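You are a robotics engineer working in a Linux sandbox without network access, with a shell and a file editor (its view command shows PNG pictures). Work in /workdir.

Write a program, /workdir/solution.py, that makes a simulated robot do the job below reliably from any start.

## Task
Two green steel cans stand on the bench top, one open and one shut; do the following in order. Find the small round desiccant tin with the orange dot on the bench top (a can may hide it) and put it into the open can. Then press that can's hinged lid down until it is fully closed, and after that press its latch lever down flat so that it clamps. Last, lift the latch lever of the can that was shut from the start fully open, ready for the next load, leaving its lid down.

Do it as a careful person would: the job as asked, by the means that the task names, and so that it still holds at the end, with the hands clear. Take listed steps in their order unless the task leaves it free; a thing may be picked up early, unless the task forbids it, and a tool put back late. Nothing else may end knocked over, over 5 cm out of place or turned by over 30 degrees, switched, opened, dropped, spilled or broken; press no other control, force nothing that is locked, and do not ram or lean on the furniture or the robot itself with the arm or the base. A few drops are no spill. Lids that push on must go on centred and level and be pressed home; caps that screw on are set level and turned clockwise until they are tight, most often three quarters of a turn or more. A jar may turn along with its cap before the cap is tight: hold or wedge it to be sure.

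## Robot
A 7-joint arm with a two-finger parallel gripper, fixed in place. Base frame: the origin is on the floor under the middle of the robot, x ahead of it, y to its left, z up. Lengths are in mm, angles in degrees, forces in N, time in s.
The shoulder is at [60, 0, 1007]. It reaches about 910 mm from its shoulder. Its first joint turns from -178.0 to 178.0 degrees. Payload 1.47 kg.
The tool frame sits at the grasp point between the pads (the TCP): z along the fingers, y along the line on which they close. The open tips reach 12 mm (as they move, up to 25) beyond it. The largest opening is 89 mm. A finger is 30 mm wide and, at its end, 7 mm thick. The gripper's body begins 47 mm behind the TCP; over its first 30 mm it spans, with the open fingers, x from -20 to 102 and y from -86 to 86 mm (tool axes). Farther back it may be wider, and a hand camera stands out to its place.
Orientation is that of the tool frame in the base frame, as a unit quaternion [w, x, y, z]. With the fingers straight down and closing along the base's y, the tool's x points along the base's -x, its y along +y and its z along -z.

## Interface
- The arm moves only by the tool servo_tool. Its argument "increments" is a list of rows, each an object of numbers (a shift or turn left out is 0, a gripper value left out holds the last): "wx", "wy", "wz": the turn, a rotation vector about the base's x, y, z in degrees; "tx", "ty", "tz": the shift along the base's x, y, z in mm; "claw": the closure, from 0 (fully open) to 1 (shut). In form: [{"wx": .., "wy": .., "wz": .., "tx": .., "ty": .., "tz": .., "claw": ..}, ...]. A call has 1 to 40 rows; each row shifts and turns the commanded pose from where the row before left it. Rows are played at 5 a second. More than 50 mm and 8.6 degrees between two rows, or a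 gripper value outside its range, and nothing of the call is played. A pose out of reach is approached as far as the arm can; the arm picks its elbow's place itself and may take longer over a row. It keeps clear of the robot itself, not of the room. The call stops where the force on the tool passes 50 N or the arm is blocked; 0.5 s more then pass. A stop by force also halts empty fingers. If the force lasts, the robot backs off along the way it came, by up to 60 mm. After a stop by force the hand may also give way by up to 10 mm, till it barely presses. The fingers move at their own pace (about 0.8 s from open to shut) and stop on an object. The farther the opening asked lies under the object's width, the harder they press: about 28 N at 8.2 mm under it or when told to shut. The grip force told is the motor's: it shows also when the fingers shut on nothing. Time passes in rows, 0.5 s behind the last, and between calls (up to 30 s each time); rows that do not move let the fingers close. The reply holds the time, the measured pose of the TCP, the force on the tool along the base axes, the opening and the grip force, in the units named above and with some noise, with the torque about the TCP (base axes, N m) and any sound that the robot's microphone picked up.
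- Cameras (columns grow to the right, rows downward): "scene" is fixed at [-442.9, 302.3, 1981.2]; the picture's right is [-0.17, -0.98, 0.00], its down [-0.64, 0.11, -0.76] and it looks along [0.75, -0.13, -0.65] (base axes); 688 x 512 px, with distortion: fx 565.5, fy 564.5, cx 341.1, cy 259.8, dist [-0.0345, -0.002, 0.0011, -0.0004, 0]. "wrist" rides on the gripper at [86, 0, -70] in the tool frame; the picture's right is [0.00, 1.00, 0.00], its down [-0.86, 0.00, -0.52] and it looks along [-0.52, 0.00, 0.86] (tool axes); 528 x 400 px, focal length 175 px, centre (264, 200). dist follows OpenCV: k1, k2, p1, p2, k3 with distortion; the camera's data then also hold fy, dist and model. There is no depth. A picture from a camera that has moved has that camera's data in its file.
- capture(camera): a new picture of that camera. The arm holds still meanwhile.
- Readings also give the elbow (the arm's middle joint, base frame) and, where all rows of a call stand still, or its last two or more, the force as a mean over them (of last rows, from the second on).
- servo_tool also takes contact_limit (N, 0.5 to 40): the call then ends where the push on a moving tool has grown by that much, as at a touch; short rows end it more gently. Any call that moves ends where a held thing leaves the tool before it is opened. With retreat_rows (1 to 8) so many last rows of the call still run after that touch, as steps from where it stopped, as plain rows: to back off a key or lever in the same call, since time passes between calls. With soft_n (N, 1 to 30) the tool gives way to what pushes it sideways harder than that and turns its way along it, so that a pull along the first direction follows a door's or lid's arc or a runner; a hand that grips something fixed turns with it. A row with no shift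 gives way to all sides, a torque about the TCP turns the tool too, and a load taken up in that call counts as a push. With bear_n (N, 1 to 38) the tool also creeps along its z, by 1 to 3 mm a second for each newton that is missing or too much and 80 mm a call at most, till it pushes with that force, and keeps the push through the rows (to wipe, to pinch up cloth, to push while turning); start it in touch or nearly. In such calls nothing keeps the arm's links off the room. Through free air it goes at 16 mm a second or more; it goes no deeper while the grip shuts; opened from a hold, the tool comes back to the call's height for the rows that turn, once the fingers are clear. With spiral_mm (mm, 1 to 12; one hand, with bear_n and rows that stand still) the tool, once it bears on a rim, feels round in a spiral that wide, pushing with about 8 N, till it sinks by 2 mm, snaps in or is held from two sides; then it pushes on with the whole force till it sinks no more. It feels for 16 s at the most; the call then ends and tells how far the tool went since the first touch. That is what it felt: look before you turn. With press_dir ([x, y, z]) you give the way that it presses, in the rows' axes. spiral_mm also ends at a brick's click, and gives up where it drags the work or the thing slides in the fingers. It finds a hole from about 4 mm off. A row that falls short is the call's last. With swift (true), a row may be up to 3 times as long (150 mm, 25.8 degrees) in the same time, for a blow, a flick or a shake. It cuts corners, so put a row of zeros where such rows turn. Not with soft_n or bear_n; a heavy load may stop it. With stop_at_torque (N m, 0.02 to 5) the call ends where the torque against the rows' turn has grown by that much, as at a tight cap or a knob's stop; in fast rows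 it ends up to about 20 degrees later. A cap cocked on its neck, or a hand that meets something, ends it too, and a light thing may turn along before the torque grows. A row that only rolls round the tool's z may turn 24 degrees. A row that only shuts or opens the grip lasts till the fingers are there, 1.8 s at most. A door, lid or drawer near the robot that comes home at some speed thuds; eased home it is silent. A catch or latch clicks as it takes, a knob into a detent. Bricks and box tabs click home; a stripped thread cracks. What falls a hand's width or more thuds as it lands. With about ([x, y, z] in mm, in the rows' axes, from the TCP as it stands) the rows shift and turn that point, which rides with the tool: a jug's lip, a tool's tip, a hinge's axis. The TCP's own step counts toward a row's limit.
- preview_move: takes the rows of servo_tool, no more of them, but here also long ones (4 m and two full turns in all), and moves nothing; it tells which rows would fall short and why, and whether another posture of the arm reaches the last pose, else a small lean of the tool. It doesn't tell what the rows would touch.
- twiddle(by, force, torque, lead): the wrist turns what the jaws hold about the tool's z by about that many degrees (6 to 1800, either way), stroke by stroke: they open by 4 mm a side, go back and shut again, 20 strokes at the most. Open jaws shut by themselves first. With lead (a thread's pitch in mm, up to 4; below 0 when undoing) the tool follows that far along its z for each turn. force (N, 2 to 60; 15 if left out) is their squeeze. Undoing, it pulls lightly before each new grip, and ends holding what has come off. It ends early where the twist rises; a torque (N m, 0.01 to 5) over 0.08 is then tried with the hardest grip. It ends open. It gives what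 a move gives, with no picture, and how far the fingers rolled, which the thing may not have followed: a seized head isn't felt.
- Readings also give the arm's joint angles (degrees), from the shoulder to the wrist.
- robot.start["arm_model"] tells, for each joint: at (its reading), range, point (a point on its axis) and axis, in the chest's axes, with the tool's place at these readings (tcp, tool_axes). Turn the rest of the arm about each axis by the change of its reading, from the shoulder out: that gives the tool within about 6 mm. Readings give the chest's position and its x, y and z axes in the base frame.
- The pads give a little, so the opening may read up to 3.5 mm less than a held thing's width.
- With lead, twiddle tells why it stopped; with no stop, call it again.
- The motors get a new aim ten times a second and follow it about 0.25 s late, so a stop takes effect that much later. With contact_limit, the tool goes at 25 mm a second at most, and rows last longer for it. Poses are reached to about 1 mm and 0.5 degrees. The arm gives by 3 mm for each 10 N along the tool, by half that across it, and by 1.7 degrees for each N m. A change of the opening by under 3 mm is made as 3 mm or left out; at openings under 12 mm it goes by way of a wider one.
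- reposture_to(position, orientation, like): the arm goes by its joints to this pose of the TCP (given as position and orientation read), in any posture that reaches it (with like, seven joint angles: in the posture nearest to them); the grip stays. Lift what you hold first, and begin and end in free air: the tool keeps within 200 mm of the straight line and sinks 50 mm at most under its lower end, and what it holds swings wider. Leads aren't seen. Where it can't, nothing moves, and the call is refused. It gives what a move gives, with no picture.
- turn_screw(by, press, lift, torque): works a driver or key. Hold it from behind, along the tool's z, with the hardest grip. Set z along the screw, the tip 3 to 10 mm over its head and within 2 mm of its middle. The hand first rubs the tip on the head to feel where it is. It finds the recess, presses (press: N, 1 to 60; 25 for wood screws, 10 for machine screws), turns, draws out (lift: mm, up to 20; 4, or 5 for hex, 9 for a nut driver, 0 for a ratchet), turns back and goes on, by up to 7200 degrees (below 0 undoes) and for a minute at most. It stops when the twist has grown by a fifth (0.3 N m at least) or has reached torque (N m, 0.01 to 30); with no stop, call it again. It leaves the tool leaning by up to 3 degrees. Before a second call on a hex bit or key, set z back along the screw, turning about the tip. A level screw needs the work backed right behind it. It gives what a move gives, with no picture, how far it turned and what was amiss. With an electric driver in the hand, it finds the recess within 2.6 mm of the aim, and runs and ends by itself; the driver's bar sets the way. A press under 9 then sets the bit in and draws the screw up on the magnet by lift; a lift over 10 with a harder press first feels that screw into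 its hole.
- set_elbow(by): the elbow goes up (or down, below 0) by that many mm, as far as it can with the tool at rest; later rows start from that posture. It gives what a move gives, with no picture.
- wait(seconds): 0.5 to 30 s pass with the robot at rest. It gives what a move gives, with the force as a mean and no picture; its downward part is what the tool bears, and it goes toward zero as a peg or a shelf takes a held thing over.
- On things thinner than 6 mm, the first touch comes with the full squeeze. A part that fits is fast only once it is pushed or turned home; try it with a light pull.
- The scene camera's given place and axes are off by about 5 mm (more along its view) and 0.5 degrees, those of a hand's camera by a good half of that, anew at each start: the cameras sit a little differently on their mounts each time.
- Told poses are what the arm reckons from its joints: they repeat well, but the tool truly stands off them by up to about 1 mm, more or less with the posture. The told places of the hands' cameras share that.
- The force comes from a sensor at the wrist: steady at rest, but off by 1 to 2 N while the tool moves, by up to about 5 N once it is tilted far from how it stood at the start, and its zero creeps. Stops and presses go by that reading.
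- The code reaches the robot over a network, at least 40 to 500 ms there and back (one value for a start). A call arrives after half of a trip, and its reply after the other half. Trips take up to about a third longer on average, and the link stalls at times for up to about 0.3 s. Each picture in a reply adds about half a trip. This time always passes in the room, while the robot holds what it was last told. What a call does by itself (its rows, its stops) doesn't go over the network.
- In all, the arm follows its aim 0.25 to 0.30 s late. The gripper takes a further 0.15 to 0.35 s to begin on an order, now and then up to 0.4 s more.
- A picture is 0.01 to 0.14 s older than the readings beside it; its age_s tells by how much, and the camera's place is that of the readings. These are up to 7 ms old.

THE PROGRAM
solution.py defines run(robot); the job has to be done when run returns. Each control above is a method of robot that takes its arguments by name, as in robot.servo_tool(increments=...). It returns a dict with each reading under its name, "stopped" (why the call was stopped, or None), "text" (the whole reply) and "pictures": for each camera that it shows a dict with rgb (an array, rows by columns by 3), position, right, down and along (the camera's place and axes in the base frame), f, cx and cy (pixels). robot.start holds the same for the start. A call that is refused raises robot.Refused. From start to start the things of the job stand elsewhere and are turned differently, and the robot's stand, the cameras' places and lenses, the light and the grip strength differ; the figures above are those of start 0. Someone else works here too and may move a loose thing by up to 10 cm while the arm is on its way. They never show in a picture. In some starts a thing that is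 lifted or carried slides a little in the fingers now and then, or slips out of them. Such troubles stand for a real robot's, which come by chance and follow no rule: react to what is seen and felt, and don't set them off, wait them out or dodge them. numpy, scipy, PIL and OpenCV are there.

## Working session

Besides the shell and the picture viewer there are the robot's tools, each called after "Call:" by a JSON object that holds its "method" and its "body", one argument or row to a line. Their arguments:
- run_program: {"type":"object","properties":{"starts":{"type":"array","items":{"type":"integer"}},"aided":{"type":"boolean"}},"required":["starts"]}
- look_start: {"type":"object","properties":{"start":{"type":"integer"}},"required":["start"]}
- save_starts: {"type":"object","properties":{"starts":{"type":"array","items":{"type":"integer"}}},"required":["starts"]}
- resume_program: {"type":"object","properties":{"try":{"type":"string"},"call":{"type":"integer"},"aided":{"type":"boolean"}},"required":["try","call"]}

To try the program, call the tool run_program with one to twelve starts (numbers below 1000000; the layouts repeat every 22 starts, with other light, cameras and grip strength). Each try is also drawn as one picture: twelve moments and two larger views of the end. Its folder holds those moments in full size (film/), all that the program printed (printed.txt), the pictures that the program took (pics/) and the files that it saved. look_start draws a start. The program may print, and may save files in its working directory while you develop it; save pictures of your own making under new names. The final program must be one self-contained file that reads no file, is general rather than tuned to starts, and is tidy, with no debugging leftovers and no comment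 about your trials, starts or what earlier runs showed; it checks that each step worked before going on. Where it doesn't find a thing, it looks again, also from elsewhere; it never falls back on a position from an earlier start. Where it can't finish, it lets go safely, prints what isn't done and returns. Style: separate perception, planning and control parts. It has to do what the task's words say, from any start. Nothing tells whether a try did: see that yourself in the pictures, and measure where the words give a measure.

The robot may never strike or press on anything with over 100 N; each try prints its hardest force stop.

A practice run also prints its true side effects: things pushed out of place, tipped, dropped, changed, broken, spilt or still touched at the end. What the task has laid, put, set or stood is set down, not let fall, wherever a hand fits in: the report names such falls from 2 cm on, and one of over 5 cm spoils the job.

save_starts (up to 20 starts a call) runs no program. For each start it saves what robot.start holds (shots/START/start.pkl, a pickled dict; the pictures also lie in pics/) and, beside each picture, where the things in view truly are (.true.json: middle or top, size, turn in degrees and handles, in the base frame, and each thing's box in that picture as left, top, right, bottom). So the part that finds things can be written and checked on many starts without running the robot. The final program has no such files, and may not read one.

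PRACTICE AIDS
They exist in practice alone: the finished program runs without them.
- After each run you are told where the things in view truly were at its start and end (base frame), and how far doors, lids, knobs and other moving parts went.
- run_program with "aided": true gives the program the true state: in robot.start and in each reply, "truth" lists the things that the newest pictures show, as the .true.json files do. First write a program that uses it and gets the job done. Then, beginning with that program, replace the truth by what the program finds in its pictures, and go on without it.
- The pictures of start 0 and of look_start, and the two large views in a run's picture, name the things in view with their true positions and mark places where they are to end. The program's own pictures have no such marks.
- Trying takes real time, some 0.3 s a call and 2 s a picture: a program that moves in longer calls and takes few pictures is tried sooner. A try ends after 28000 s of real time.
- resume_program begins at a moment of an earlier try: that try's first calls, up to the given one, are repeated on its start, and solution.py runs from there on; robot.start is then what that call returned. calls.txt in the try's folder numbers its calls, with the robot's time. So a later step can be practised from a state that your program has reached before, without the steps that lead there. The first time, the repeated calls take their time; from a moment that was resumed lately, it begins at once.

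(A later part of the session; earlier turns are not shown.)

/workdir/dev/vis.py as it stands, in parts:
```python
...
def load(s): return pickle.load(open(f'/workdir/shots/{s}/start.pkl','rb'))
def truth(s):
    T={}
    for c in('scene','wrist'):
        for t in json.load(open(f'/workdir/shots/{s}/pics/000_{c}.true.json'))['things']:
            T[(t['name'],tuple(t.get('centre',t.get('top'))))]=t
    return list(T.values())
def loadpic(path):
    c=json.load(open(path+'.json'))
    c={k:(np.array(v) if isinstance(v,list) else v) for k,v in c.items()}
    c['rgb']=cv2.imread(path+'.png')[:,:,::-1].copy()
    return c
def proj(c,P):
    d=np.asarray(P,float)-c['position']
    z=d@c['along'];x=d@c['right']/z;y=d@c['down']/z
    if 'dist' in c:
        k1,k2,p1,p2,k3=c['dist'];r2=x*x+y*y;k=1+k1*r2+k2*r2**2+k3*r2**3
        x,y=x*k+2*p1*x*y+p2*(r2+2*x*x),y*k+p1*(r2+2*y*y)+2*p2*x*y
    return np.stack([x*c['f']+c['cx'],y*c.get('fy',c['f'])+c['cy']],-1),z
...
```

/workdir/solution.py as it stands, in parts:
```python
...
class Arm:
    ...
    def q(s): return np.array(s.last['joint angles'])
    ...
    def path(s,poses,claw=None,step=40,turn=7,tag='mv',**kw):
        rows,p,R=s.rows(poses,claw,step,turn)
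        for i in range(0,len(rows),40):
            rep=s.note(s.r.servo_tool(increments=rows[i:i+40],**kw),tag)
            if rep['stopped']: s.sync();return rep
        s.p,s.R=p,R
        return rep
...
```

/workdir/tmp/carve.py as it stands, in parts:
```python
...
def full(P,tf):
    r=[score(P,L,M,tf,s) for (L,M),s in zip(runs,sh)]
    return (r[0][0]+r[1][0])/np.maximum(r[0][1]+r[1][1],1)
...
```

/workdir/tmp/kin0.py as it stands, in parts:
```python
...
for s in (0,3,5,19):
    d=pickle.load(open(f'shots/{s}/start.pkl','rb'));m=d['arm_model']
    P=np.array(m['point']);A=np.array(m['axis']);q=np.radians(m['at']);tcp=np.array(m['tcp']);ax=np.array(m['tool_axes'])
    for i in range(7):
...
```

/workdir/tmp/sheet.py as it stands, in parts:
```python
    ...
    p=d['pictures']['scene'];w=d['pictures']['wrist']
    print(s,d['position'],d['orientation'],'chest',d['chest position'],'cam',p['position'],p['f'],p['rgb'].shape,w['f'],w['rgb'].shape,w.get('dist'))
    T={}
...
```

View /workdir/tmp/a.png

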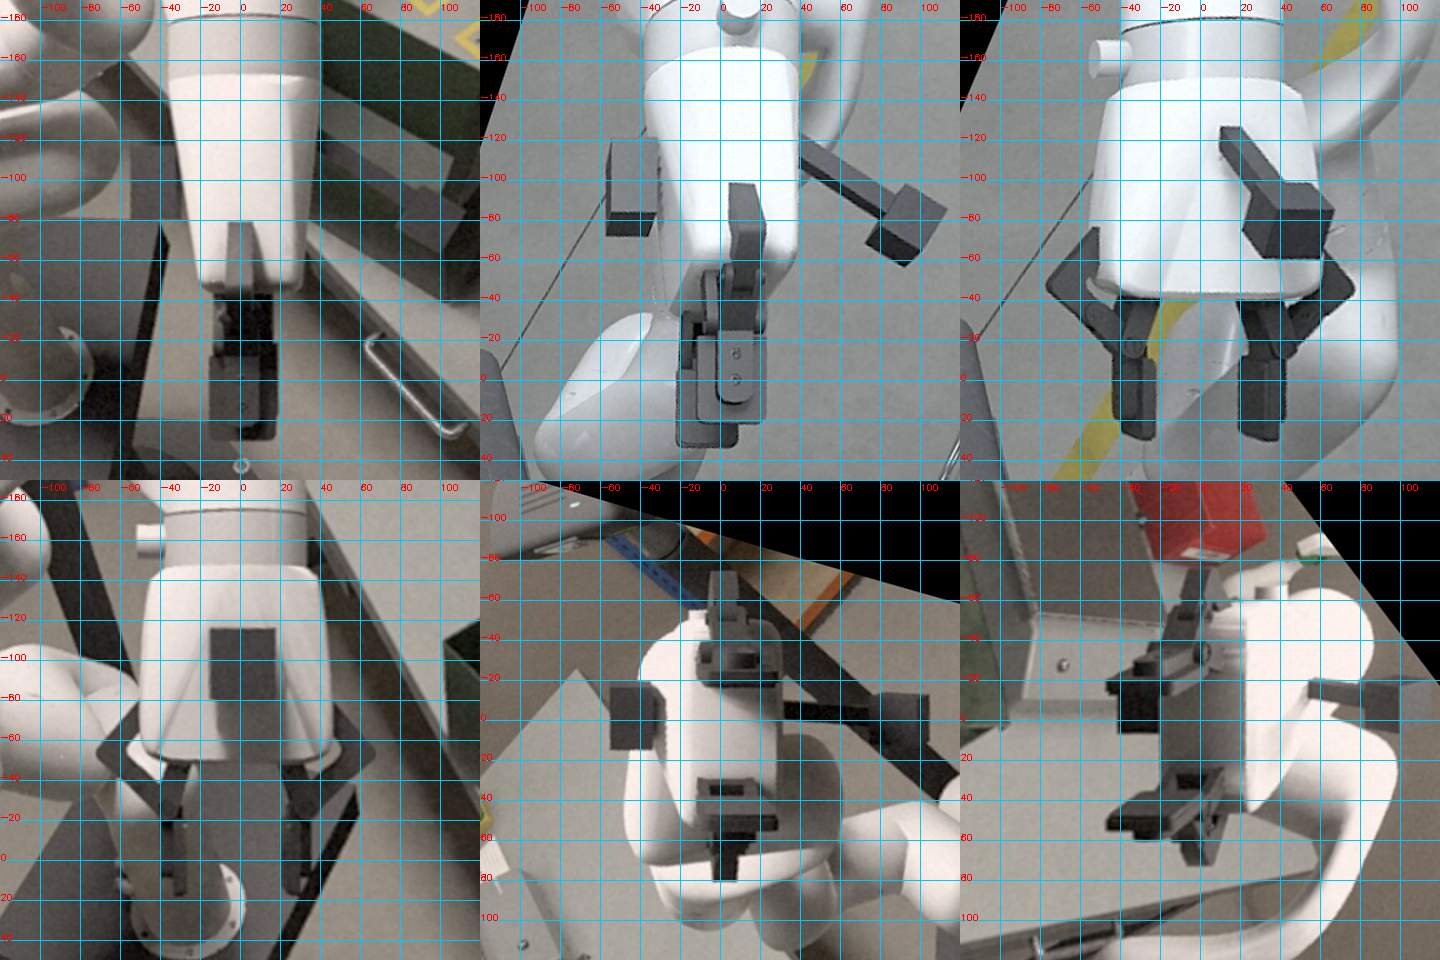

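```bash
cd /workdir; mkdir -p src; cat > src/00_head.py <<'E'
"""Put the desiccant tin into the open can, shut and latch that can, then unlatch the other can.

Parts: geometry and models, perception, planning, control, and the job itself.
Lengths are in mm, angles in degrees, forces in N; positions are in the robot's base frame.
"""
from dataclasses import dataclass, replace

import cv2
import numpy as np
from scipy import ndimage
from scipy.optimize import least_squares
from scipy.spatial.transform import Rotation

UP = np.array([0.0, 0.0, 1.0])


class Failure(Exception):
    """A step could not be carried out."""


# ======================================================================================
# Geometry
# ======================================================================================

def unit(vector):
    vector = np.asarray(vector, float)
    return vector / np.linalg.norm(vector, axis=-1, keepdims=True)


def turn(axis, angle):
    """Rotation matrix for a turn about a unit axis."""
    return Rotation.from_rotvec(np.radians(angle) * np.asarray(axis, float)).as_matrix()


def turn_between(start, end):
    """Rotation vector, in degrees, that takes one orientation to another."""
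    return np.degrees(Rotation.from_matrix(end @ np.swapaxes(start, -1, -2)).as_rotvec())


def tool_axes(fingers, camera_side):
    """Tool orientation whose z runs along `fingers` and whose x leans to `camera_side`."""
    z = unit(fingers)
    x = unit(camera_side - z * np.dot(camera_side, z))
    return np.column_stack([x, np.cross(z, x), z])


def wrap(angle):
    return (angle + 180.0) % 360.0 - 180.0


@dataclass(frozen=True)
class Frame:
    """A rigid pose: an origin and three axes (the columns of `axes`)."""
    origin: np.ndarray
    axes: np.ndarray

    def point(self, local):
        return np.asarray(local, float) @ self.axes.T + self.origin

    def local(self, point):
        return (np.asarray(point, float) - self.origin) @ self.axes

    def child(self, origin, axes):
        return Frame(self.point(origin), self.axes @ axes)

    def shifted(self, shift):
        return Frame(self.origin + shift, self.axes)

    def box(self, low, high):
        low, high = np.asarray(low, float), np.asarray(high, float)
        return Box(self.point((low + high) / 2), self.axes, (high - low) / 2)


@dataclass(frozen=True)
class Box:
    centre: np.ndarray
    axes: np.ndarray
    half: np.ndarray


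BASE = Frame(np.zeros(3), np.eye(3))


E
cat > src/10_models.py <<'E'
# ======================================================================================
# Models of the things, the workplace and the robot
# ======================================================================================

BENCH_TOP = 880.0
TIN_RADIUS, TIN_HEIGHT = 26.0, 14.0


@dataclass(frozen=True)
class Can:
    """A steel can. Its own x runs from the hinge to the latch, its z up from the bench top."""
    x: float
    y: float
    yaw: float
    lid: float = 0.0
    lever: float = 0.0

    HALF_LENGTH, HALF_WIDTH, HEIGHT, WALL = 148.0, 78.0, 183.0, 3.0
    LID_OPEN, LEVER_OPEN = 103.0, 70.0
    LID_LENGTH, LID_TOP = 305.5, 8.0
    LEVER_LENGTH, LEVER_HALF_WIDTH = 84.0, 30.0

    @property
    def frame(self):
        return Frame(np.array([self.x, self.y, BENCH_TOP]), turn(UP, self.yaw))

    @property
    def lid_frame(self):
        """At the hinge; x runs along the lid, z out of its top."""
        return self.frame.child([-150.5, 0, 181], turn([0, -1, 0], self.lid))

    @property
    def lever_frame(self):
        """At the lever's pivot; the lever hangs along -z, and x points out of its face."""
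        return self.lid_frame.child([self.LID_LENGTH, 0, 3], turn([0, -1, 0], self.lever))

    def body_boxes(self):
        a, b, h, w = self.HALF_LENGTH, self.HALF_WIDTH, self.HEIGHT, self.WALL
        spans = [((-a, -b, 0), (a, w - b, h)), ((-a, b - w, 0), (a, b, h)),
                 ((-a, -b, 0), (w - a, b, h)), ((a - w, -b, 0), (a, b, h))]
        return [self.frame.box(low, high) for low, high in spans]

    def lid_boxes(self):
        return [self.lid_frame.box((0, -82, -16), (self.LID_LENGTH, 82, self.LID_TOP)),
                self.lid_frame.box((80, -8, 0), (230, 8, 30))]

    def lever_boxes(self):
        return [self.lever_frame.box((0, -self.LEVER_HALF_WIDTH, -self.LEVER_LENGTH),
                                     (16, self.LEVER_HALF_WIDTH, 4))]

    def boxes(self):
        return self.body_boxes() + self.lid_boxes() + self.lever_boxes()


class Bench:
    """The bench and its equipment. Its x runs from the front edge to the wall, its y to the left."""
    TOP = ((0, -900, -40), (800, 800, 0))
    FIXTURES = [
        ((-45, -900, -260), (800, 800, -40)),      # drawers and their handles
        ((365, -436, 0), (535, -264, 335)),        # metal frame
        ((320, -430, 0), (590, -270, 28)),         # three trays
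        ((320, -685, 0), (590, -520, 28)),
        ((320, -890, 0), (590, -730, 28)),
        ((620, -900, 0), (800, -440, 420)),        # control panel
        ((260, 190, 0), (700, 500, 125)),          # scale
        ((620, -80, 0), (800, 800, 420)),          # things along the wall
        ((800, -1500, -880), (1000, 1500, 1500)),  # wall
        ((380, -1500, -880), (800, -920, 420)),    # conveyor
    ]

    def __init__(self, frame):
        self.frame = frame

    def boxes(self):
        return [self.frame.box(low, high) for low, high in [self.TOP] + self.FIXTURES]

    def holds(self, points, inset=0.0):
        """Whether points lie over the bench top, at least `inset` from its edges."""
        local = self.frame.local(points)[..., :2]
        return ((local > np.add(self.TOP[0][:2], inset)) & (local < np.subtract(self.TOP[1][:2], inset))).all(-1)


class ArmModel:
    """Kinematics of the arm and a cover of spheres for it, for whole batches of postures."""
    # (link, end, end, radius), with all joints at zero and measured from the shoulder
    CAPSULES = [
        (0, (0, 0, -130), (0, 0, 0), 52), (0, (0, 0, 0), (0, 40, 0), 52),
        (1, (0, 70, 0), (0, 70, 115), 52), (1, (0, 35, 120), (0, 0, 125), 52),
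        (2, (0, 0, 185), (0, 0, 240), 50), (2, (40, 25, 285), (52, -15, 293), 52),
        (3, (52, -65, 293), (-20, -65, 378), 50), (3, (-25, -25, 380), (-25, 8, 380), 50),
        (3, (-25, 0, 425), (-25, 0, 463), 46),
        (4, (-25, -5, 500), (-25, -60, 573), 42), (4, (-25, -60, 605), (-25, -55, 635), 42),
        (5, (-25, -15, 635), (-25, 22, 635), 46), (5, (-62, 5, 640), (-101, 0, 632), 47),
        (5, (-70, 0, 675), (-101, 0, 675), 44)]
    # (centre, radius) in the tool frame: flange, gripper body, side box, camera stalk and camera
    HAND = ([((0, 0, -168), 42), ((0, -44, -160), 13), ((0, 14, -135), 39), ((0, -14, -135), 39),
             ((2, 20, -103), 35), ((2, -20, -103), 35), ((5, 28, -72), 28), ((5, -28, -72), 28),
             ((5, 0, -72), 28), ((-45, 0, -84), 21), ((-45, 0, -106), 21),
             ((50, 0, -108), 11), ((68, 0, -96), 11), ((92, 0, -80), 21)])
    STAND = [((-140, -140, 0), (175, 215, 742)), ((-132, 138, 742), (-68, 202, 1500)),
             ((-165, 50, 1470), (-30, 285, 1610))]
    OPEN = 89.0

    def __init__(self, start):
        model = start["arm_model"]
        chest = Frame(np.array(start["chest position"]), np.array(start["chest axes"]).T)
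        points, axes = np.array(model["point"], float), unit(model["axis"])
        tcp, tool = np.array(model["tcp"], float), np.array(model["tool_axes"], float)
        for i, angle in enumerate(model["at"]):
            back, pivot = turn(axes[i], -angle), points[i].copy()
            points[i:], axes[i:] = (points[i:] - pivot) @ back.T + pivot, axes[i:] @ back.T
            tcp, tool = (tcp - pivot) @ back.T + pivot, tool @ back.T
        self.points, self.axes = chest.point(points), axes @ chest.axes.T
        self.tool = chest.child(tcp, Rotation.from_matrix(tool.T).as_matrix())
        self.low, self.high = np.array(model["range"], float).T
        self.cross = np.cross(np.eye(3), self.axes[:, None])
        self.shoulder = self.points[1]
        cover = []
        for link, a, b, radius in self.CAPSULES:
            count = int(np.linalg.norm(np.subtract(b, a)) // 45) + 2
            cover += [(link, centre, radius) for centre in np.linspace(a, b, count) + self.shoulder]
        self.arm_spheres = len(cover)
        cover += [(6, self.tool.point(centre), radius) for centre, radius in self.HAND]
        self.link = np.array([c[0] for c in cover] + [6] * len(self.finger_spheres(0)))
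        self.centres = np.array([c[1] for c in cover])
        self.radii = np.array([c[2] for c in cover] + [r for _, r in self.finger_spheres(0)], float)
        self.is_pad = np.arange(len(self.link)) >= len(self.link) - 12

    @staticmethod
    def tip_reach(opening):
        """How far the finger tips stand beyond the TCP."""
        return np.sqrt(55.0 ** 2 - (opening / 2 - 9) ** 2) - 30.0

    @classmethod
    def finger_spheres(cls, opening):
        """Spheres on the finger linkage; the last twelve cover the pads."""
        y, tip = opening / 2, cls.tip_reach(opening)
        swing = np.arcsin((y - 9) / 55) + np.radians(20)
        linkage = [((0, 35 + 46 * np.sin(swing), 46 * np.cos(swing) - 91), 9), ((0, y + 24, tip - 60), 14),
                   ((0, y + 12, tip - 42), 15), ((0, y + 7, tip - 24), 8)]
        pads = [((x, y + 3.5, tip - back), 5) for back in (5, 26) for x in (-11, 0, 11)]
        return [((x, side * y, z), r) for part in (linkage, pads) for side in (1, -1) for (x, y, z), r in part]

    def links(self, postures):
        """Rotation and shift of each link from its zero place: (n, 7, 3, 3) and (n, 7, 3)."""
        angles = np.radians(np.atleast_2d(postures))[..., None, None]
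        own = np.eye(3) + np.sin(angles) * self.cross + (1 - np.cos(angles)) * (self.cross @ self.cross)
        shifts = self.points - np.einsum("nkij,kj->nki", own, self.points)
        for k in range(1, 7):
            shifts[:, k] = shifts[:, k - 1] + np.einsum("nij,nj->ni", own[:, k - 1], shifts[:, k])
            own[:, k] = own[:, k - 1] @ own[:, k]
        return own, shifts

    def tool_poses(self, postures):
        turns, shifts = self.links(postures)
        return turns[:, 6] @ self.tool.origin + shifts[:, 6], turns[:, 6] @ self.tool.axes

    def tool_frame(self, posture):
        positions, axes = self.tool_poses(posture)
        return Frame(positions[0], axes[0])

    def spheres(self, postures, opening):
        turns, shifts = self.links(postures)
        fingers = self.tool.point([centre for centre, _ in self.finger_spheres(opening)])
        centres = np.vstack([self.centres, fingers])
        return np.einsum("nsij,sj->nsi", turns[:, self.link], centres) + shifts[:, self.link]

    def solve(self, postures, positions, axes, steps):
        """Least-motion steps towards tool poses. Returns the postures and which of them got there."""
        postures = np.array(postures, float)
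        for step in range(steps + 1):
            turns, shifts = self.links(postures)
            tcp = turns[:, 6] @ self.tool.origin + shifts[:, 6]
            error = np.hstack([(positions - tcp) / 200,
                               np.radians(turn_between(turns[:, 6] @ self.tool.axes, axes))])
            if step == steps:
                return postures, np.linalg.norm(error, axis=1) < 0.004
            spin = np.einsum("nkij,kj->nki", turns, self.axes)
            lever = tcp[:, None] - np.einsum("nkij,kj->nki", turns, self.points) - shifts
            jacobian = np.concatenate([np.cross(spin, lever) / 200, spin], axis=2)
            normal = np.swapaxes(jacobian, 1, 2) @ jacobian + 1e-3 * np.eye(6)
            change = np.degrees(jacobian @ np.linalg.solve(normal, error[..., None]))[..., 0]
            change /= np.maximum(1, np.abs(change).max(axis=1, keepdims=True) / 25)
            postures = np.clip(postures + change, self.low, self.high)


E
cat > src/30_plan.py <<'E'
# ======================================================================================
# Planning
# ======================================================================================

class Obstacles:
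    """Boxes to keep clear of. The finger pads may touch those given as `touched`."""

    def __init__(self, boxes, touched=()):
        every = list(boxes) + list(touched)
        self.axes = np.hstack([box.axes for box in every]).astype(np.float32)
        self.offsets = np.concatenate([box.centre @ box.axes for box in every]).astype(np.float32)
        self.halves = np.concatenate([box.half for box in every]).astype(np.float32)
        self.solid = len(boxes)

    def distances(self, points):
        """Signed distance of each point to each box."""
        beyond = np.abs(points.astype(np.float32) @ self.axes - self.offsets) - self.halves
        x, y, z = beyond[..., 0::3], beyond[..., 1::3], beyond[..., 2::3]
        outside = np.sqrt(np.maximum(x, 0) ** 2 + np.maximum(y, 0) ** 2 + np.maximum(z, 0) ** 2)
        return outside + np.minimum(np.maximum(np.maximum(x, y), z), 0)


@dataclass(frozen=True)
class Waypoint:
    pose: Frame
    obstacles: Obstacles
    opening: float


@dataclass(frozen=True)
class Plan:
    """A way to do a stroke: which variant, the posture to begin in and the room it leaves."""
    variant: object
    posture: np.ndarray
    room: float
    score: float


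class Planner:
    """Finds postures for strokes of the tool, and joint-space routes between postures."""
    ARM_PADDING = 12.0
    ROUTE_ROOM = 30.0
    JOINT_RESERVE = 6.0
    JOINT_WEIGHTS = np.array([1.0, 1.0, 0.8, 0.8, 0.5, 0.5, 0.25])

    def __init__(self, model):
        self.model = model
        self.random = np.random.default_rng(0)
        self.stand = Obstacles([BASE.box(low, high) for low, high in model.STAND])
        index = np.arange(len(model.link))
        self.padded = model.radii + self.ARM_PADDING * (index < model.arm_spheres)
        gap = model.link[None] - model.link[:, None]
        outreach = np.linalg.norm(model.tool.local(model.spheres(np.zeros(7), model.OPEN)[0])[:, :2], axis=1)
        apart = (gap >= 3) | ((gap == 2) & (model.link[None] == 6) & (outreach[None] > 50))
        self.pairs = np.nonzero(apart & ~model.is_pad[None])

    def room(self, postures, obstacles, opening):
        """Least clearance, for each posture, from the obstacles and from the robot itself."""
        model = self.model
        centres = model.spheres(postures, opening).astype(np.float32)
        gaps = obstacles.distances(centres) - self.padded[:, None]
        gaps[:, model.is_pad, obstacles.solid:] = np.inf
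        stand = (self.stand.distances(centres).min(2) - model.radii)[:, model.link > 1].min(1)
        a, b = self.pairs
        own = (np.linalg.norm(centres[:, a] - centres[:, b], axis=2) - model.radii[a] - model.radii[b]).min(1)
        return np.minimum(gaps.min((1, 2)), np.minimum(2 * (stand - 30), 3 * (own - 15)))

    def slack(self, postures):
        """Least distance of any joint from its limit; the elbow also keeps off full stretch."""
        postures = np.atleast_2d(postures)
        limits = np.minimum(postures - self.model.low, self.model.high - postures).min(1)
        return np.minimum(limits, postures[:, 3] - 28)

    def distance(self, a, b):
        return np.linalg.norm((a - b) * self.JOINT_WEIGHTS, axis=-1)

    def follow(self, postures, strokes, floor=-np.inf):
        """Predict the arm along one stroke per posture.

        Returns the least room and joint slack on the way, and the last postures. A stroke is
        given up, with no room at all, where the arm cannot follow or its room is under `floor`.
        """
        postures = np.array(postures, float)
        room, slack = np.full(len(postures), np.inf), np.full(len(postures), np.inf)
        for k, waypoint in enumerate(strokes[0]):
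            live = np.flatnonzero(room > floor)
            if not len(live):
                break
            positions = np.array([strokes[i][k].pose.origin for i in live])
            axes = np.array([strokes[i][k].pose.axes for i in live])
            moved, reached = self.model.solve(postures[live], positions, axes, 4)
            reached &= np.abs(moved - postures[live]).max(1) < 35
            here = self.room(moved, waypoint.obstacles, waypoint.opening)
            room[live] = np.where(reached, np.minimum(room[live], here), -np.inf)
            slack[live] = np.minimum(slack[live], self.slack(moved))
            postures[live] = moved
        return room, slack, postures

    def plans(self, current, variants, least_room, ample_room, seeds=12):
        """Rank ways to do a stroke. `variants` holds (variant, waypoints, penalty), all of one length."""
        model = self.model
        which = np.repeat(np.arange(len(variants)), seeds)
        first = [variants[i][1][0].pose for i in which]
        positions, axes = np.array([f.origin for f in first]), np.array([f.axes for f in first])
        guesses = self.random.normal([0, 0, 0, 80, 0, 80, 0], [50, 30, 60, 20, 70, 35, 90], (len(which), 7))
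        guesses[:, 0] += np.degrees(np.arctan2(positions[:, 1], positions[:, 0])) - guesses[:, 2]
        guesses[::seeds] = current
        postures, reached = model.solve(np.clip(guesses, model.low, model.high), positions, axes, 30)
        keep = np.flatnonzero(reached & (self.slack(postures) > self.JOINT_RESERVE))
        if not len(keep):
            return []
        room, slack, _ = self.follow(postures[keep], [variants[i][1] for i in which[keep]], least_room)
        found = []
        for i, free, spare in zip(keep, room, slack):
            if free > least_room and spare > self.JOINT_RESERVE:
                variant, _, penalty = variants[which[i]]
                score = (60 * min(free / ample_room, 1) + min(spare, 20) - penalty
                         - 0.08 * self.distance(postures[i], current))
                found.append(Plan(variant, postures[i], float(free), float(score)))
        return sorted(found, key=lambda plan: -plan.score)

    def route(self, start, goal, obstacles, opening, allowed=None):
        """Postures that lead from start to goal on straight joint moves, or None.

        The route keeps ROUTE_ROOM, less near an end that has less. `allowed` may rule out postures.
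        """
        ends = np.array([start, goal])
        end_room = self.room(ends, obstacles, opening) - 2

        def free(postures):
            away = self.distance(postures[:, None], ends)
            needed = np.minimum((end_room + 0.5 * away).min(1), self.ROUTE_ROOM)
            fine = self.room(postures, obstacles, opening) >= needed
            return fine if allowed is None else fine & (allowed(postures) | (away.min(1) < 1))

        def reach(a, b):
            """How far one can go from a towards b, as a fraction."""
            shares = np.linspace(0, 1, int(self.distance(a, b) / 2) + 2)
            blocked = np.flatnonzero(~free(a + shares[1:, None] * (b - a)))
            return shares[blocked[0]] if len(blocked) else 1.0

        if reach(start, goal) == 1:
            return [goal]
        routes = []
        for _ in range(3):
            nodes = self._connect(start, goal, reach)
            if nodes is None:
                break
            routes.append(self._shorten(nodes, reach))
        if not routes:
            return None
        return min(routes, key=lambda r: self.distance(np.array(r[1:]), np.array(r[:-1])).sum() + 10 * len(r))[1:]

    def _connect(self, start, goal, reach):
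        """Grow a tree from each end until the two meet."""
        trees = [([start], [-1]), ([goal], [-1])]

        def grow(tree, target, limit):
            nodes, parents = tree
            near = int(np.argmin(self.distance(np.array(nodes), target)))
            span = self.distance(nodes[near], target)
            aim = nodes[near] + (target - nodes[near]) * min(1, limit / max(span, 1e-6))
            share = reach(nodes[near], aim)
            if share == 1 or share * min(span, limit) > 4:
                nodes.append(nodes[near] + (aim - nodes[near]) * (1 if share == 1 else 0.8 * share))
                parents.append(near)
                return share
            return 0

        def branch(tree):
            nodes, parents = tree
            chain, i = [], len(nodes) - 1
            while i >= 0:
                chain.append(nodes[i])
                i = parents[i]
            return chain

        low, high = self.model.low + self.JOINT_RESERVE, self.model.high - self.JOINT_RESERVE
        for i in range(900):
            middle = start + self.random.random() * (goal - start)
            spread = self.random.uniform(5, 20 + i / 12) / np.sqrt(self.JOINT_WEIGHTS)
            mine, other = trees[i % 2], trees[1 - i % 2]
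            if grow(mine, np.clip(self.random.normal(middle, spread), low, high), 35):
                if grow(other, mine[0][-1], np.inf) == 1:
                    return branch(trees[0])[::-1] + branch(trees[1])[1:]
        return None

    def _shorten(self, nodes, reach):
        """Drop needless corners and draw the others in."""
        nodes = list(nodes)
        for _ in range(4):
            i = 1
            while i < len(nodes) - 1:
                if reach(nodes[i - 1], nodes[i + 1]) == 1:
                    del nodes[i]
                    continue
                drawn = 0.7 * nodes[i] + 0.15 * (nodes[i - 1] + nodes[i + 1])
                if reach(nodes[i - 1], drawn) == 1 and reach(drawn, nodes[i + 1]) == 1:
                    nodes[i] = drawn
                i += 1
        return nodes

    def legs(self, start, goal):
        """Split a joint move into legs on which the tool stays near a straight line."""
        track, _ = self.model.tool_poses(np.linspace(start, goal, 9))
        bulge = np.linalg.norm(track - np.linspace(track[0], track[-1], 9), axis=1).max()
        sag = min(track[0, 2], track[-1, 2]) - track[:, 2].min()
        if bulge < 90 and sag < 25 and np.abs(goal - start)[:6].max() < 100:
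            return [goal]
        middle = (start + goal) / 2
        return self.legs(start, middle) + self.legs(middle, goal)


E
cat > src/40_ctrl.py <<'E'
# ======================================================================================
# Control
# ======================================================================================

class Arm:
    """Drives the robot and keeps its latest readings and the pose it was told to take."""

    def __init__(self, robot, planner):
        self.robot, self.planner, self.model = robot, planner, planner.model
        self.reading = robot.start
        self.aim = self.pose

    @property
    def pose(self):
        w, x, y, z = self.reading["orientation"]
        return Frame(np.array(self.reading["position"], float), Rotation.from_quat([x, y, z, w]).as_matrix())

    @property
    def posture(self):
        return np.array(self.reading["joint angles"], float)

    @property
    def force(self):
        return np.array(self.reading["ft_force"], float)

    @property
    def opening(self):
        return float(self.reading["opening"])

    def _take(self, reply, aim):
        self.reading = reply
        self.aim = self.pose if reply["stopped"] else aim
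        return not reply["stopped"]

    def move(self, poses, speed=150.0, **options):
        """Go through tool poses on straight lines, at `speed` mm/s. False if the move was stopped."""
        rows, aims, at = [], [], self.aim
        for pose in poses:
            shift, spin = pose.origin - at.origin, turn_between(at.axes, pose.axes)
            count = int(max(np.linalg.norm(shift) / (speed / 5), np.linalg.norm(spin) / 7)) + 1
            row = dict(zip(("tx", "ty", "tz", "wx", "wy", "wz"), (np.r_[shift, spin] / count).tolist()))
            for k in range(1, count + 1):
                rows.append(row)
                aims.append(Frame(at.origin + shift * k / count, turn(spin, k / count) @ at.axes))
            at = pose
        for i in range(0, len(rows), 40):
            if not self._take(self.robot.servo_tool(increments=rows[i:i + 40], **options), aims[i:i + 40][-1]):
                return False
        return True

    def grip(self, opening):
        claw = float(np.clip(1 - opening / self.model.OPEN, 0, 1))
        self._take(self.robot.servo_tool(increments=[{"claw": claw}]), self.aim)

    def rest(self, seconds=0.5):
        self._take(self.robot.wait(seconds=seconds), self.aim)

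    def go_by_joints(self, posture):
        """One straight joint move. False if it was refused, stopped or ended in another posture."""
        pose = self.model.tool_frame(posture)
        x, y, z, w = Rotation.from_matrix(pose.axes).as_quat().tolist()
        try:
            reply = self.robot.reposture_to(position=pose.origin.tolist(), orientation=[w, x, y, z],
                                            like=posture.tolist())
        except self.robot.Refused:
            return False
        return self._take(reply, pose) and np.abs(self.posture - posture).max() < 15

    def travel(self, goal, obstacles, allowed=None):
        """Bring the arm to a posture through free air. False if there is no way."""
        for _ in range(4):
            route = self.planner.route(self.posture, goal, obstacles, self.opening, allowed)
            if route is None:
                return False
            corners = [self.posture] + route
            legs = [leg for a, b in zip(corners, route) for leg in self.planner.legs(a, b)]
            if all(self.go_by_joints(leg) for leg in legs):
                return True
        return False

    def picture(self, camera):
        return self.robot.capture(camera=camera)["pictures"][camera]


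E
cat > dev/dbg.py <<'E'
# ---- development helpers
import time as _time
np.set_printoptions(precision=1,suppress=True,linewidth=170)
class Spy:
    def __init__(s,robot,verbose=True): s.r=robot;s.start=robot.start;s.Refused=robot.Refused;s.truth=robot.start.get('truth');s.v=verbose;s.n=0;s.known={};s.keep(s.truth)
    def keep(s,T):
        if not T: return
        s.truth=T
    def __getattr__(s,name):
        f=getattr(s.r,name)
        def call(**k):
            try: r=f(**k)
            except s.r.Refused as e:
                print('REFUSED',name,e);raise
            s.n+=1;s.keep(r.get('truth'))
            if 'position' in r and s.v:
                extra=''
                if name=='reposture_to': extra=' dq %.0f'%np.abs(np.array(r['joint angles'])-k['like']).max()
                snd=[l for l in r['text'].split('\n') if l.split(':')[0] not in ('time','position','orientation','ft_force','torque','opening','grasp_force','joint angles','elbow','chest position','chest axes',"joints allow a turn about the tool's z of")]
                print(f"#{s.n} {name[:5]} t{r['time']:.0f}",np.array(r['position']),'F',np.array(r['ft_force']),'op',r['opening'],r['grasp_force'],'q',np.array(r['joint angles']).round().astype(int).tolist(),extra,snd or '',
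                      [t['now'] for t in (s.truth or []) if t['name'].startswith('can l')])
            return r
        return call
def true_things(T):
    out={}
    for t in T:
        if 'desiccant' in t['name']: out['tin']=np.array(t['centre'])
    lids=[t for t in T if t['name']=='can lid'];levers=[t for t in T if t['name']=='can latch']
    for t in T:
        if t['name'].startswith('waiting') and 'centre' in t:
            yaw=t['yaw']+90;u=turn(UP,yaw)[:,0];c=np.array(t['centre'])-4.5*u
            lid=[l for l in lids if np.linalg.norm(np.array(l['pivot'][:2])-(c-150.5*u)[:2])<20]
            can=Can(c[0],c[1],yaw,lid[0]['now'] if lid else 103.)
            lev=[l for l in levers if np.linalg.norm(np.array(l['pivot'])-can.lever_frame.origin)<20]
            out['open']=replace(can,lever=lev[0]['now'] if lev else 70.)
    for l in levers:
        if 'open' in out and np.linalg.norm(np.array(l['pivot'])-out['open'].lever_frame.origin)<20: continue
        if l['pivot'][2]>1100: continue
        u=np.cross(UP,unit(l['axis']));c=np.array(l['pivot'])-155*u
        out['shut']=Can(c[0],c[1],np.degrees(np.arctan2(u[1],u[0])),0,l['now'])
    return out
def true_bench(shut): return Bench(shut.frame.child([320,0,0],turn(UP,180)))
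E
cat > dev/e5.py <<'E'
def run(robot):
    robot=Spy(robot);model=ArmModel(robot.start);pl=Planner(model);arm=Arm(robot,pl)
    T=true_things(robot.truth);can,shut=T['open'],T['shut'];bench=true_bench(shut);print(T)
    rest=bench.boxes()+shut.boxes()
    print('room',pl.room(arm.posture,Obstacles(rest+can.boxes()),89))
    arm.grip(0)
    def pose(v,ang,off):
        side,r,lean,yaw,roll=v
        c=replace(can,lid=ang);k=min(1,max(0,ang)/100)
        z=can.frame.axes@turn(UP,yaw)@np.array([np.sin(np.radians(lean*k)),0,-np.cos(np.radians(lean*k))])
        R=can.frame.axes@turn(UP,yaw)@turn([0,-1,0],lean*k)@np.diag([-1,1,-1])@turn(UP,roll)
        n=c.lid_frame.axes[:,2];tip=c.lid_frame.point([r,side,Can.LID_TOP+off])
        ext=np.abs(n@R[:,0])*16+np.abs(n@R[:,1])*6
        return Frame(tip+n*ext-R[:,2]*24.4,R)
    def stroke(v):
        W=[]
        for ang,off in [(103,50),(103,25),(103,0)]+[(a,0) for a in range(95,-1,-10)]+[(0,0),(0,40)]:
            c=replace(can,lid=ang)
            W.append(Waypoint(pose(v,ang,off),obs[ang],0))
        return W
    obs={a:Obstacles(rest+can.body_boxes(),replace(can,lid=a).lid_boxes()+replace(can,lid=a).lever_boxes()) for a in [103,0]+list(range(95,-1,-10))}
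    t=_time.time()
    V=[(s,r,l,y,ro) for s in(-50,0,50) for r in (265,) for l in (60,80) for y in (-50,-25,0,25,50) for ro in (0,90,180,270)]
    P=pl.plans(arm.posture,[(v,stroke(v),0) for v in V],5,20,8);print(len(P),P[:3],_time.time()-t)
    p=P[0];v=p.variant
    print(arm.travel(p.posture,Obstacles(rest+can.boxes())),_time.time()-t)
    arm.picture('scene')
    for ang,off in [(103,20),(103,5),(103,0)]+[(a,0) for a in list(range(100,70,-3))+list(range(70,5,-8))+[4,2,1]]+[(0,-d) for d in (0,2,4,6,8,10,12)]:
        print(ang,off,end=' ');arm.move([pose(v,ang,off)],60)
        if np.linalg.norm(arm.force)>25: break
    arm.picture('scene');arm.picture('wrist')
    arm.move([arm.aim.shifted(UP*40)]);arm.picture('scene');arm.picture('wrist')
    can=replace(can,lid=0)
    def lpose(v,ang,off):
        lean,roll=v;c=replace(can,lever=ang)
        R=can.frame.axes@turn([0,1,0],lean)@np.diag([-1,1,-1])@turn(UP,roll)
        n=c.lever_frame.axes[:,0];tip=c.lever_frame.point([5+off,0,-55])
        ext=np.abs(n@R[:,0])*16+np.abs(n@R[:,1])*6
        return Frame(tip+n*ext-R[:,2]*24.4,R)
    seq=[(70,45),(70,20)]+[(a,0) for a in range(70,-1,-10)]
    obs={a:Obstacles(rest+can.body_boxes(),can.lid_boxes()+replace(can,lever=a).lever_boxes()) for a in range(70,-1,-10)}
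    V=[(l,ro) for l in (25,35,45) for ro in (0,90,180,270)]
    P=pl.plans(arm.posture,[(v,[Waypoint(lpose(v,a,o),obs[a],0) for a,o in seq],0) for v in V],2,20,20);print(len(P),P[:3])
    p=P[0];v=p.variant
    print(arm.travel(p.posture,Obstacles(rest+can.boxes())));arm.picture('wrist')
    for ang,off in [(70,10),(70,4)]+[(a,0) for a in range(70,-1,-5)]+[(0,-d) for d in (2,4,6,8,10,12)]:
        print(ang,off,end=' ');arm.move([lpose(v,ang,off)],40)
        if np.linalg.norm(arm.force)>30: break
    arm.picture('wrist');arm.move([lpose(v,0,40)]);arm.picture('scene');arm.picture('wrist')
E
cat src/00_head.py src/10_models.py src/30_plan.py src/40_ctrl.py dev/dbg.py dev/e5.py > solution.py
cat > dev/fake.py <<'E'
import sys,pickle,os,time;sys.path.insert(0,'/workdir');sys.path.insert(0,'/workdir/dev')
import vis,numpy as np
import solution as S
from scipy.spatial.transform import Rotation as Ro
class R:
    class Refused(Exception):pass
    def __init__(s,n):
        s.start=vis.load(n);s.start['truth']=vis.truth(n);s.m=S.ArmModel(s.start);s.q=np.array(s.start['joint angles']);s.op=88.9
    def rep(s):
        f=s.m.tool_frame(s.q);x,y,z,w=Ro.from_matrix(f.axes).as_quat();r=dict(s.start)
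        r.update({'position':f.origin.tolist(),'orientation':[w,x,y,z],'joint angles':s.q.tolist(),'opening':s.op});return r
    def servo_tool(s,increments,**k):
        for r in increments:
            f=s.m.tool_frame(s.q);g=lambda *a:np.array([r.get(x,0) for x in a])
            s.q=s.m.solve(s.q[None],(f.origin+g('tx','ty','tz'))[None],(S.turn(g('wx','wy','wz'),1)@f.axes)[None],5)[0][0]
            if 'claw' in r: s.op=89*(1-r['claw'])
        return s.rep()
    def reposture_to(s,like,**k): s.q=np.array(like);return s.rep()
    def wait(s,**k): return s.rep()
    def capture(s,**k): return {'pictures':s.start['pictures']}
if __name__=='__main__':
    os.chdir('/workdir/tmp');t=time.time();S.run(R(int(sys.argv[1])));print(time.time()-t)
E
python3 dev/fake.py 13 | cut -c1-420 | grep -v servo
```

```text
{'tin': array([727., -16., 887.]), 'open': Can(x=np.float64(521.957042751172), y=np.float64(209.00952935884766), yaw=-63.0, lid=103.0, lever=70.0), 'shut': Can(x=np.float64(367.60155108391484), y=np.float64(579.6015510839148), yaw=np.float64(-135.0), lid=0, lever=-0.0)}
room [201.]
35 [Plan(variant=(-50, 265, 80, 25, 0), posture=array([ 78.6,  35.7,  17.2,  46. , -94.8, 129.8, -93.9]), room=15.47563362121582, score=56.1998353748187), Plan(variant=(-50, 265, 80, 25, 0), posture=array([  66.7,   39.9,   46.2,   47. , -116. ,  138.1,  -96.1]), room=15.47563362121582, score=56.06205400894835), Plan(variant=(0, 265, 80, 50, 90), posture=array([ 72.3,  10.5,  12.1,  81.3, -81.9,  96.9,   2.8]), room=
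#2 repos t0 [ 234.5  411.5 1357.3] F [0. 0. 0.] op 0.0 0.0 q [84, 21, 22, 65, -97, 136, -113]  dq 0  [103.0, 70.0, -0.0]
#3 repos t0 [ 333.7  446.  1308.5] F [0. 0. 0.] op 0.0 0.0 q [79, 36, 17, 46, -95, 130, -94]  dq 0  [103.0, 70.0, -0.0]
True 0.6901447772979736
0 []Traceback (most recent call last):
  File "/workdir/dev/fake.py", line 22, in <module>
    os.chdir('/workdir/tmp');t=time.time();S.run(R(int(sys.argv[1])));print(time.time()-t)
                                           ~~~~~^^^^^^^^^^^^^^^^^^^^^
  File "/workdir/solution.py", line 652, in run
    p=P[0];v=p.variant
      ~^^^
IndexError: list index out of range
```

```bash
cd /workdir; cat > dev/e6.py <<'E'
def look(can,cam,target,up):
    # tool pose that puts the wrist camera at cam looking at target (can frame); up = picture's up
    a=unit(np.subtract(target,cam));r=unit(np.cross(a,up));d=np.cross(a,r)
    C=can.frame.axes@np.column_stack([r,d,a]);Ct=np.column_stack([[0,1,0],unit([-.855,0,-.5186]),unit([-.5186,0,.855])])
    R=C@Ct.T
    return Frame(can.frame.point(cam)-R@[86,0,-70],R)
def run(robot):
    robot=Spy(robot);model=ArmModel(robot.start);pl=Planner(model);arm=Arm(robot,pl)
    T=true_things(robot.truth);can,shut=T['open'],T['shut'];bench=true_bench(shut);print(T)
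    ob=Obstacles(bench.boxes()+shut.boxes()+can.boxes())
    views=[(shut,(168,100,150),(165,0,140)),(shut,(168,-100,150),(165,0,140)),(shut,(260,0,150),(150,0,150)),(shut,(230,80,90),(150,0,140)),(shut,(60,190,192),(60,0,192)),(shut,(-120,170,210),(-150,0,180)),(shut,(-30,0,400),(0,0,180)),
      (can,(160,120,150),(150,0,150)),(can,(260,0,150),(150,0,150)),(can,(-225,170,490),(-220,0,490)),(can,(-225,-170,490),(-220,0,490)),(can,(-50,0,470),(-220,0,470)),(can,(0,0,330),(0,0,0)),(can,(-150,200,250),(-160,0,250))]
    for c,cam,tg in views:
        a=unit(np.subtract(tg,cam));V=[]
        for k in range(0,360,30):
            up=turn(a,k)@unit(np.cross(a,[.3,.5,.8]))
            for pitch in (0,20,35):
                a2=turn(unit(np.cross(a,up)),-pitch)@a
                V.append((k,[Waypoint(look(c,np.array(cam,float),np.array(cam)+a2,up),ob,89)],pitch/3))
        P=pl.plans(arm.posture,V,6,20,10);print(cam,len(P))
        if P and arm.travel(P[0].posture,ob): arm.picture('wrist')
E
cat src/00_head.py src/10_models.py src/30_plan.py src/40_ctrl.py dev/dbg.py dev/e6.py > solution.py; python3 dev/fake.py 10 | cut -c1-120 | grep -v '^#'
```

```text
{'tin': array([ 526., -494.,  887.]), 'open': Can(x=np.float64(465.4650566950572), y=np.float64(-57.745166409803076), ya
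(168, 100, 150) 0
(168, -100, 150) 67
(260, 0, 150) 26
(230, 80, 90) 0
(60, 190, 192) 0
(-120, 170, 210) 0
(-30, 0, 400) 0
(160, 120, 150) 0
(260, 0, 150) 91
(-225, 170, 490) 0
(-225, -170, 490) 97
(-50, 0, 470) 164
(0, 0, 330) 203
(-150, 200, 250) 0
2.68983793258667
```

```bash
cd /workdir; python3 - <<'E'
s=open('dev/e6.py').read()
a=s.index('    views=');b=s.index('    for c,cam,tg')
s=s[:a]+"""    views=[(shut,(175,-110,150),(165,0,140)),(shut,(172,110,150),(165,0,140)),(shut,(260,0,150),(150,0,150)),(shut,(230,-80,120),(150,0,140)),(shut,(60,-190,215),(60,0,192)),(shut,(60,190,215),(60,0,192)),(shut,(120,0,400),(60,0,180)),
      (can,(170,-120,170),(150,0,150)),(can,(170,120,170),(150,0,150)),(can,(260,0,150),(150,0,150)),(can,(-225,170,490),(-220,0,490)),(can,(-225,-170,490),(-220,0,490)),(can,(-50,0,470),(-220,0,470)),(can,(0,0,330),(0,0,0)),(can,(-150,200,250),(-160,0,250)),(can,(-150,-200,250),(-160,0,250))]
"""+s[b:]
open('dev/e6.py','w').write(s)
E
cat src/00_head.py src/10_models.py src/30_plan.py src/40_ctrl.py dev/dbg.py dev/e6.py > solution.py; for s in 2 12 15 6; do python3 dev/fake.py $s | cut -c1-120 | grep -v '^#' | awk '{print $NF}' | tr '\n' ' '; echo; done
```

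```text
yaw=13 24 2 43 10 4 41 146 35 23 27 152 0 130 183 123 0 4.749879837036133 
yaw=14 34 3 47 15 0 42 131 17 34 47 147 0 133 174 167 0 4.150515079498291 
yaw=1 24 0 35 10 0 43 135 0 24 14 174 0 118 178 133 0 5.8412926197052 
yaw=13 36 2 36 8 15 52 161 44 20 43 136 0 153 152 155 0 3.3680949211120605 
```

Call:
{"method": "run_program", "body": {
  "starts": [6],
  "aided": true
}}

```text
start 6: the program ran to its end; ended at 78 s after 53 calls; force stops 0; side effects: none; picture: runs/010_start6/film.png
truly, at the start (base frame, mm): orange-dot desiccant tin middle [682.0, 153.0, 887.0], turned 87.0 degrees; waiting unmarked steel can top [470.0, 60.0, 883.0], turned 46.0 degrees; can lid middle [608.0, -72.0, 1209.0], turned to 103.0 degrees (shut 0.0, open 103.0); can latch middle [631.0, -93.0, 1401.0], turned to 70.0 degrees (shut 0.0, open 70.0); can latch middle [255.0, 396.0, 1022.0], turned to -0.0 degrees (shut 0.0, open 70.0); waiting unmarked steel can middle [467.0, 63.0, 971.0], turned 46.0 degrees; metal frame middle [707.0, 354.0, 1045.0], turned -45.0 degrees; brass cartridge middle [631.0, 277.0, 897.0], turned 48.0 degrees
truly, at the end (base frame, mm): orange-dot desiccant tin middle [682.0, 153.0, 887.0], turned 87.0 degrees; waiting unmarked steel can top [470.0, 60.0, 883.0], turned 46.0 degrees; can lid middle [608.0, -72.0, 1209.0], turned to 103.0 degrees (shut 0.0, open 103.0); can latch middle [631.0, -93.0, 1401.0], turned to 70.0 degrees (shut 0.0, open 70.0); can latch middle [255.0, 396.0, 1022.0], turned to -0.0 degrees (shut 0.0, open 70.0); waiting unmarked steel can middle [467.0, 63.0, 971.0], turned 46.0 degrees
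truly, parts that move: can lid turns from 0 (shut) to 103 (open) degrees: 103 at the start, 103 to 103 on the way, 103 at the end; can latch turns from 0 (shut) to 70 (open) degrees: 70 at the start, 70 to 70 on the way, 70 at the end; can latch turns from 0 (shut) to 70 (open) degrees: -0 at the start, -0 to -0 on the way, -0 at the end; can lid turns from 0 (shut) to 103 (open) degrees: 103 at the start, 103 to 103 on the way, 103 at the end; can lid turns from 0 (shut) to 103 (open) degrees: -0 at the start, -0 to -0 on the way, -0 at the end; bench scale tare button slides from 0 (shut) to 2 (open) mm: -0 at the start, -0 to -0 on the way, -0 at the end
0.1 1207.5] F [ 0.4 -0.5 -0.4] op 88.8 0.0 q [82, -60, -12, 138, -57, 80, -111]  dq 1  [103.0, 70.0, -0.0, -0.0]
#31 repos t48 [ 345.2  164.8 1068.1] F [ 0.3 -0.5  0.3] op 88.8 0.1 q [75, -83, -30, 166, -67, 59, -150]  dq 3  [103.0, 70.0, -0.0, -0.0]
(260, 0, 150) 36
#33 repos t50 [ 367.7  167.7 1156.5] F [ 0.1 -0.2 -0.2] op 88.8 0.1 q [88, -71, -24, 147, -65, 74, -113]  dq 4  [103.0, 70.0, -0.0, -0.0]
#34 repos t51 [ 360.9  187.6 1155.5] F [ 0.  -0.7 -0.4] op 88.8 0.0 q [101, -47, -21, 136, -69, 99, -81]  dq 5  [103.0, 70.0, -0.0, -0.0]
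#35 repos t53 [ 342.7  179.6 1100.4] F [ 0.2 -0.8 -0.3] op 88.8 0.0 q [108, -18, -28, 136, -68, 117, -47]  dq 5  [103.0, 70.0, -0.0, -0.0]
(-225, 170, 490) 120
#37 repos t54 [ 335.7  205.6 1075.8] F [ 0.2 -1.1 -0.1] op 88.8 0.0 q [105, -18, -26, 133, -60, 108, -44]  dq 1  [103.0, 70.0, -0.0, -0.0]
#38 repos t56 [ 330.6  226.6 1101.9] F [ 0.  -0.8 -0.4] op 88.8 0.1 q [87, -27, -16, 127, -46, 94, -75]  dq 4  [103.0, 70.0, -0.0, -0.0]
#39 repos t58 [ 476.   163.8 1344. ] F [-0.1  0.  -0.3] op 88.8 0.0 q [87, -35, -37, 91, -33, 78, 10]  dq 1  [103.0, 70.0, -0.0]
#40 repos t61 [ 506.8 -206.1 1575.4] F [ 0.4 -1.  -0.3] op 88.8 0.2 q [82, -42, -54, 56, -17, 60, 93]  dq 0  [103.0, 70.0, -0.0]
#41 repos t62 [ 573.9 -131.7 1403.8] F [ 0.3 -0.3  0.1] op 88.8 0.0 q [81, -39, -66, 70, -6, 69, 120]  dq 1  [103.0, 70.0, -0.0]
(-225, -170, 490) 0
(-50, 0, 470) 158
#43 repos t65 [ 494.4 -192.  1433.2] F [ 0.1 -0.4 -0.2] op 88.8 0.1 q [70, -47, -53, 73, -14, 74, 51]  dq 3  [103.0, 70.0, -0.0]
#44 repos t68 [ 536.4  -72.6 1435.5] F [ 0.3 -0.7 -0.1] op 88.8 0.0 q [67, -40, -38, 91, -52, 62, -68]  dq 2  [103.0, 70.0, -0.0]
#45 repos t69 [ 567.1  -62.  1381. ] F [ 0.  -0.2 -0.3] op 88.8 0.1 q [64, -32, -37, 98, -70, 66, -89]  dq 4  [103.0, 70.0, -0.0]
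(0, 0, 330) 192
#47 repos t71 [ 522.3    5.5 1214.2] F [-0.2  0.3  0.2] op 88.8 0.0 q [69, -41, -45, 109, -35, 71, -71]  dq 0  [103.0, 70.0, -0.0]
#48 repos t72 [ 460.9   24.2 1105.5] F [ 0.2  0.2 -0.3] op 88.8 0.0 q [67, -49, -56, 121, -13, 73, -56]  dq 0  [103.0, 70.0, -0.0]
(-150, 200, 250) 163
#50 repos t75 [ 397.   -71.7 1258.6] F [-0.2 -0.1 -0.2] op 88.8 0.1 q [22, -36, -41, 106, 26, 90, 42]  dq 1  [103.0, 70.0, -0.0]
#51 repos t77 [ 432.7 -208.6 1179.6] F [-0.1 -0.3 -0.2] op 88.8 0.1 q [15, -24, -50, 106, 20, 81, 60]  dq 2  [103.0, 70.0, -0.0]
#52 repos t78 [ 519.7 -122.3 1166.2] F [ 0.1 -0.3  0. ] op 88.8 0.1 q [16, -15, -48, 113, 50, 74, 98]  dq 1  [103.0, 70.0, -0.0]
(-150, -200, 250) 0
```

```bash
cd /workdir; cat src/00_head.py src/10_models.py dev/dbg.py > tmp/core.py; cat > tmp/rect.py <<'E'
import sys,glob;sys.path.insert(0,'dev');sys.path.insert(0,'tmp')
from vis import *
from core import *
T=true_things(truth(6));can,shut=T['open'],T['shut']
F=sorted(glob.glob('runs/010_start6/pics/*wrist.png'))[1:]
C=[loadpic(f[:-4]) for f in F]
def rect(c,fr,plane,off,ra,rb,k,grid=10,g=.5):
    a,b=np.meshgrid(np.arange(ra[0],ra[1],1/k),np.arange(rb[1],rb[0],-1/k))
    P=np.stack([a*0+off,a,b] if plane==0 else [a,a*0+off,b] if plane==1 else [a,b,a*0+off],-1)
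    uv,z=proj(c,fr.point(P));uv=uv.astype('f4')
    im=cv2.remap(c['rgb'][:,:,::-1],uv[...,0],uv[...,1],cv2.INTER_CUBIC);im=(255*(im/255)**g).astype(np.uint8);o=im.copy()
    for x in range(ra[0],ra[1],grid): cv2.line(o,(int((x-ra[0])*k),0),(int((x-ra[0])*k),2000),(255,200,0))
    for x in range(rb[0],rb[1],grid): y=int((rb[1]-x)*k);cv2.line(o,(0,y),(2000,y),(255,200,0))
    im=cv2.addWeighted(im,.7,o,.3,0)
    for x in range(ra[0],ra[1],grid*2): cv2.putText(im,str(x),(int((x-ra[0])*k),10),0,.35,(0,255,255))
    for x in range(rb[0],rb[1],grid*2): cv2.putText(im,str(x),(0,int((rb[1]-x)*k)),0,.35,(0,255,255))
    return im
def save(ims,cols,f='tmp/a.png'):
    h=max(i.shape[0] for i in ims);w=max(i.shape[1] for i in ims)
    ims=[np.pad(i,((0,h-i.shape[0]),(0,w-i.shape[1]),(0,0))) for i in ims]
    while len(ims)%cols: ims.append(np.zeros_like(ims[0]))
    cv2.imwrite(f,np.vstack([np.hstack(ims[i:i+cols]) for i in range(0,len(ims),cols)]))
if __name__=='__main__':
    for i,c in enumerate(C): print(i,F[i],shut.frame.local(c['position']),can.frame.local(c['position']))
    save([rect(C[0],shut.frame,1,-30,(110,210),(80,210),4.5),rect(C[1],shut.frame,1,30,(110,210),(80,210),4.5),rect(C[2],shut.frame,0,160,(-100,100),(60,210),2.5),
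     rect(C[10],can.lid_frame,1,30,(270,400),(-70,40),3.5),rect(C[7],can.frame,1,-20,(110,210),(80,210),4.5),rect(C[9],can.frame,0,155,(-100,100),(60,210),2.5)],3)
E
python3 tmp/rect.py
```

```text
0 runs/010_start6/pics/003_wrist.png [ 175.9 -110.7  150. ] [500.  -78.3 150. ]
1 runs/010_start6/pics/008_wrist.png [172.4 110.6 150.5] [278.7 -77.9 150.5]
2 runs/010_start6/pics/013_wrist.png [260.9  -0.2 150.2] [391.    8.6 150.2]
3 runs/010_start6/pics/019_wrist.png [230.  -79.6 119.4] [469.9 -23.7 119.4]
4 runs/010_start6/pics/023_wrist.png [  60.9 -190.8  215.2] [ 578.1 -194.7  215.2]
5 runs/010_start6/pics/028_wrist.png [ 60.9 190.3 215.6] [ 197.  -188.   215.6]
6 runs/010_start6/pics/032_wrist.png [120.6  -1.1 400.8] [ 389.5 -131.6  400.8]
7 runs/010_start6/pics/036_wrist.png [129.5 218.8 169.9] [ 169.7 -118.9  169.9]
8 runs/010_start6/pics/040_wrist.png [369.8 222.5 170.3] [170.3 121.4 170.3]
9 runs/010_start6/pics/045_wrist.png [250.7 130.5 150.1] [260.2   0.7 150.1]
10 runs/010_start6/pics/052_wrist.png [412.2 618.2 489.9] [-224.6  170.8  489.9]
11 runs/010_start6/pics/057_wrist.png [245.8 439.8 470.1] [-49.2   1.2 470.1]
12 runs/010_start6/pics/061_wrist.png [246.3 390.3 331. ] [  0.3   0.9 331. ]
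13 runs/010_start6/pics/066_wrist.png [444.2 544.2 250.3] [-150.1  201.4  250.3]
```

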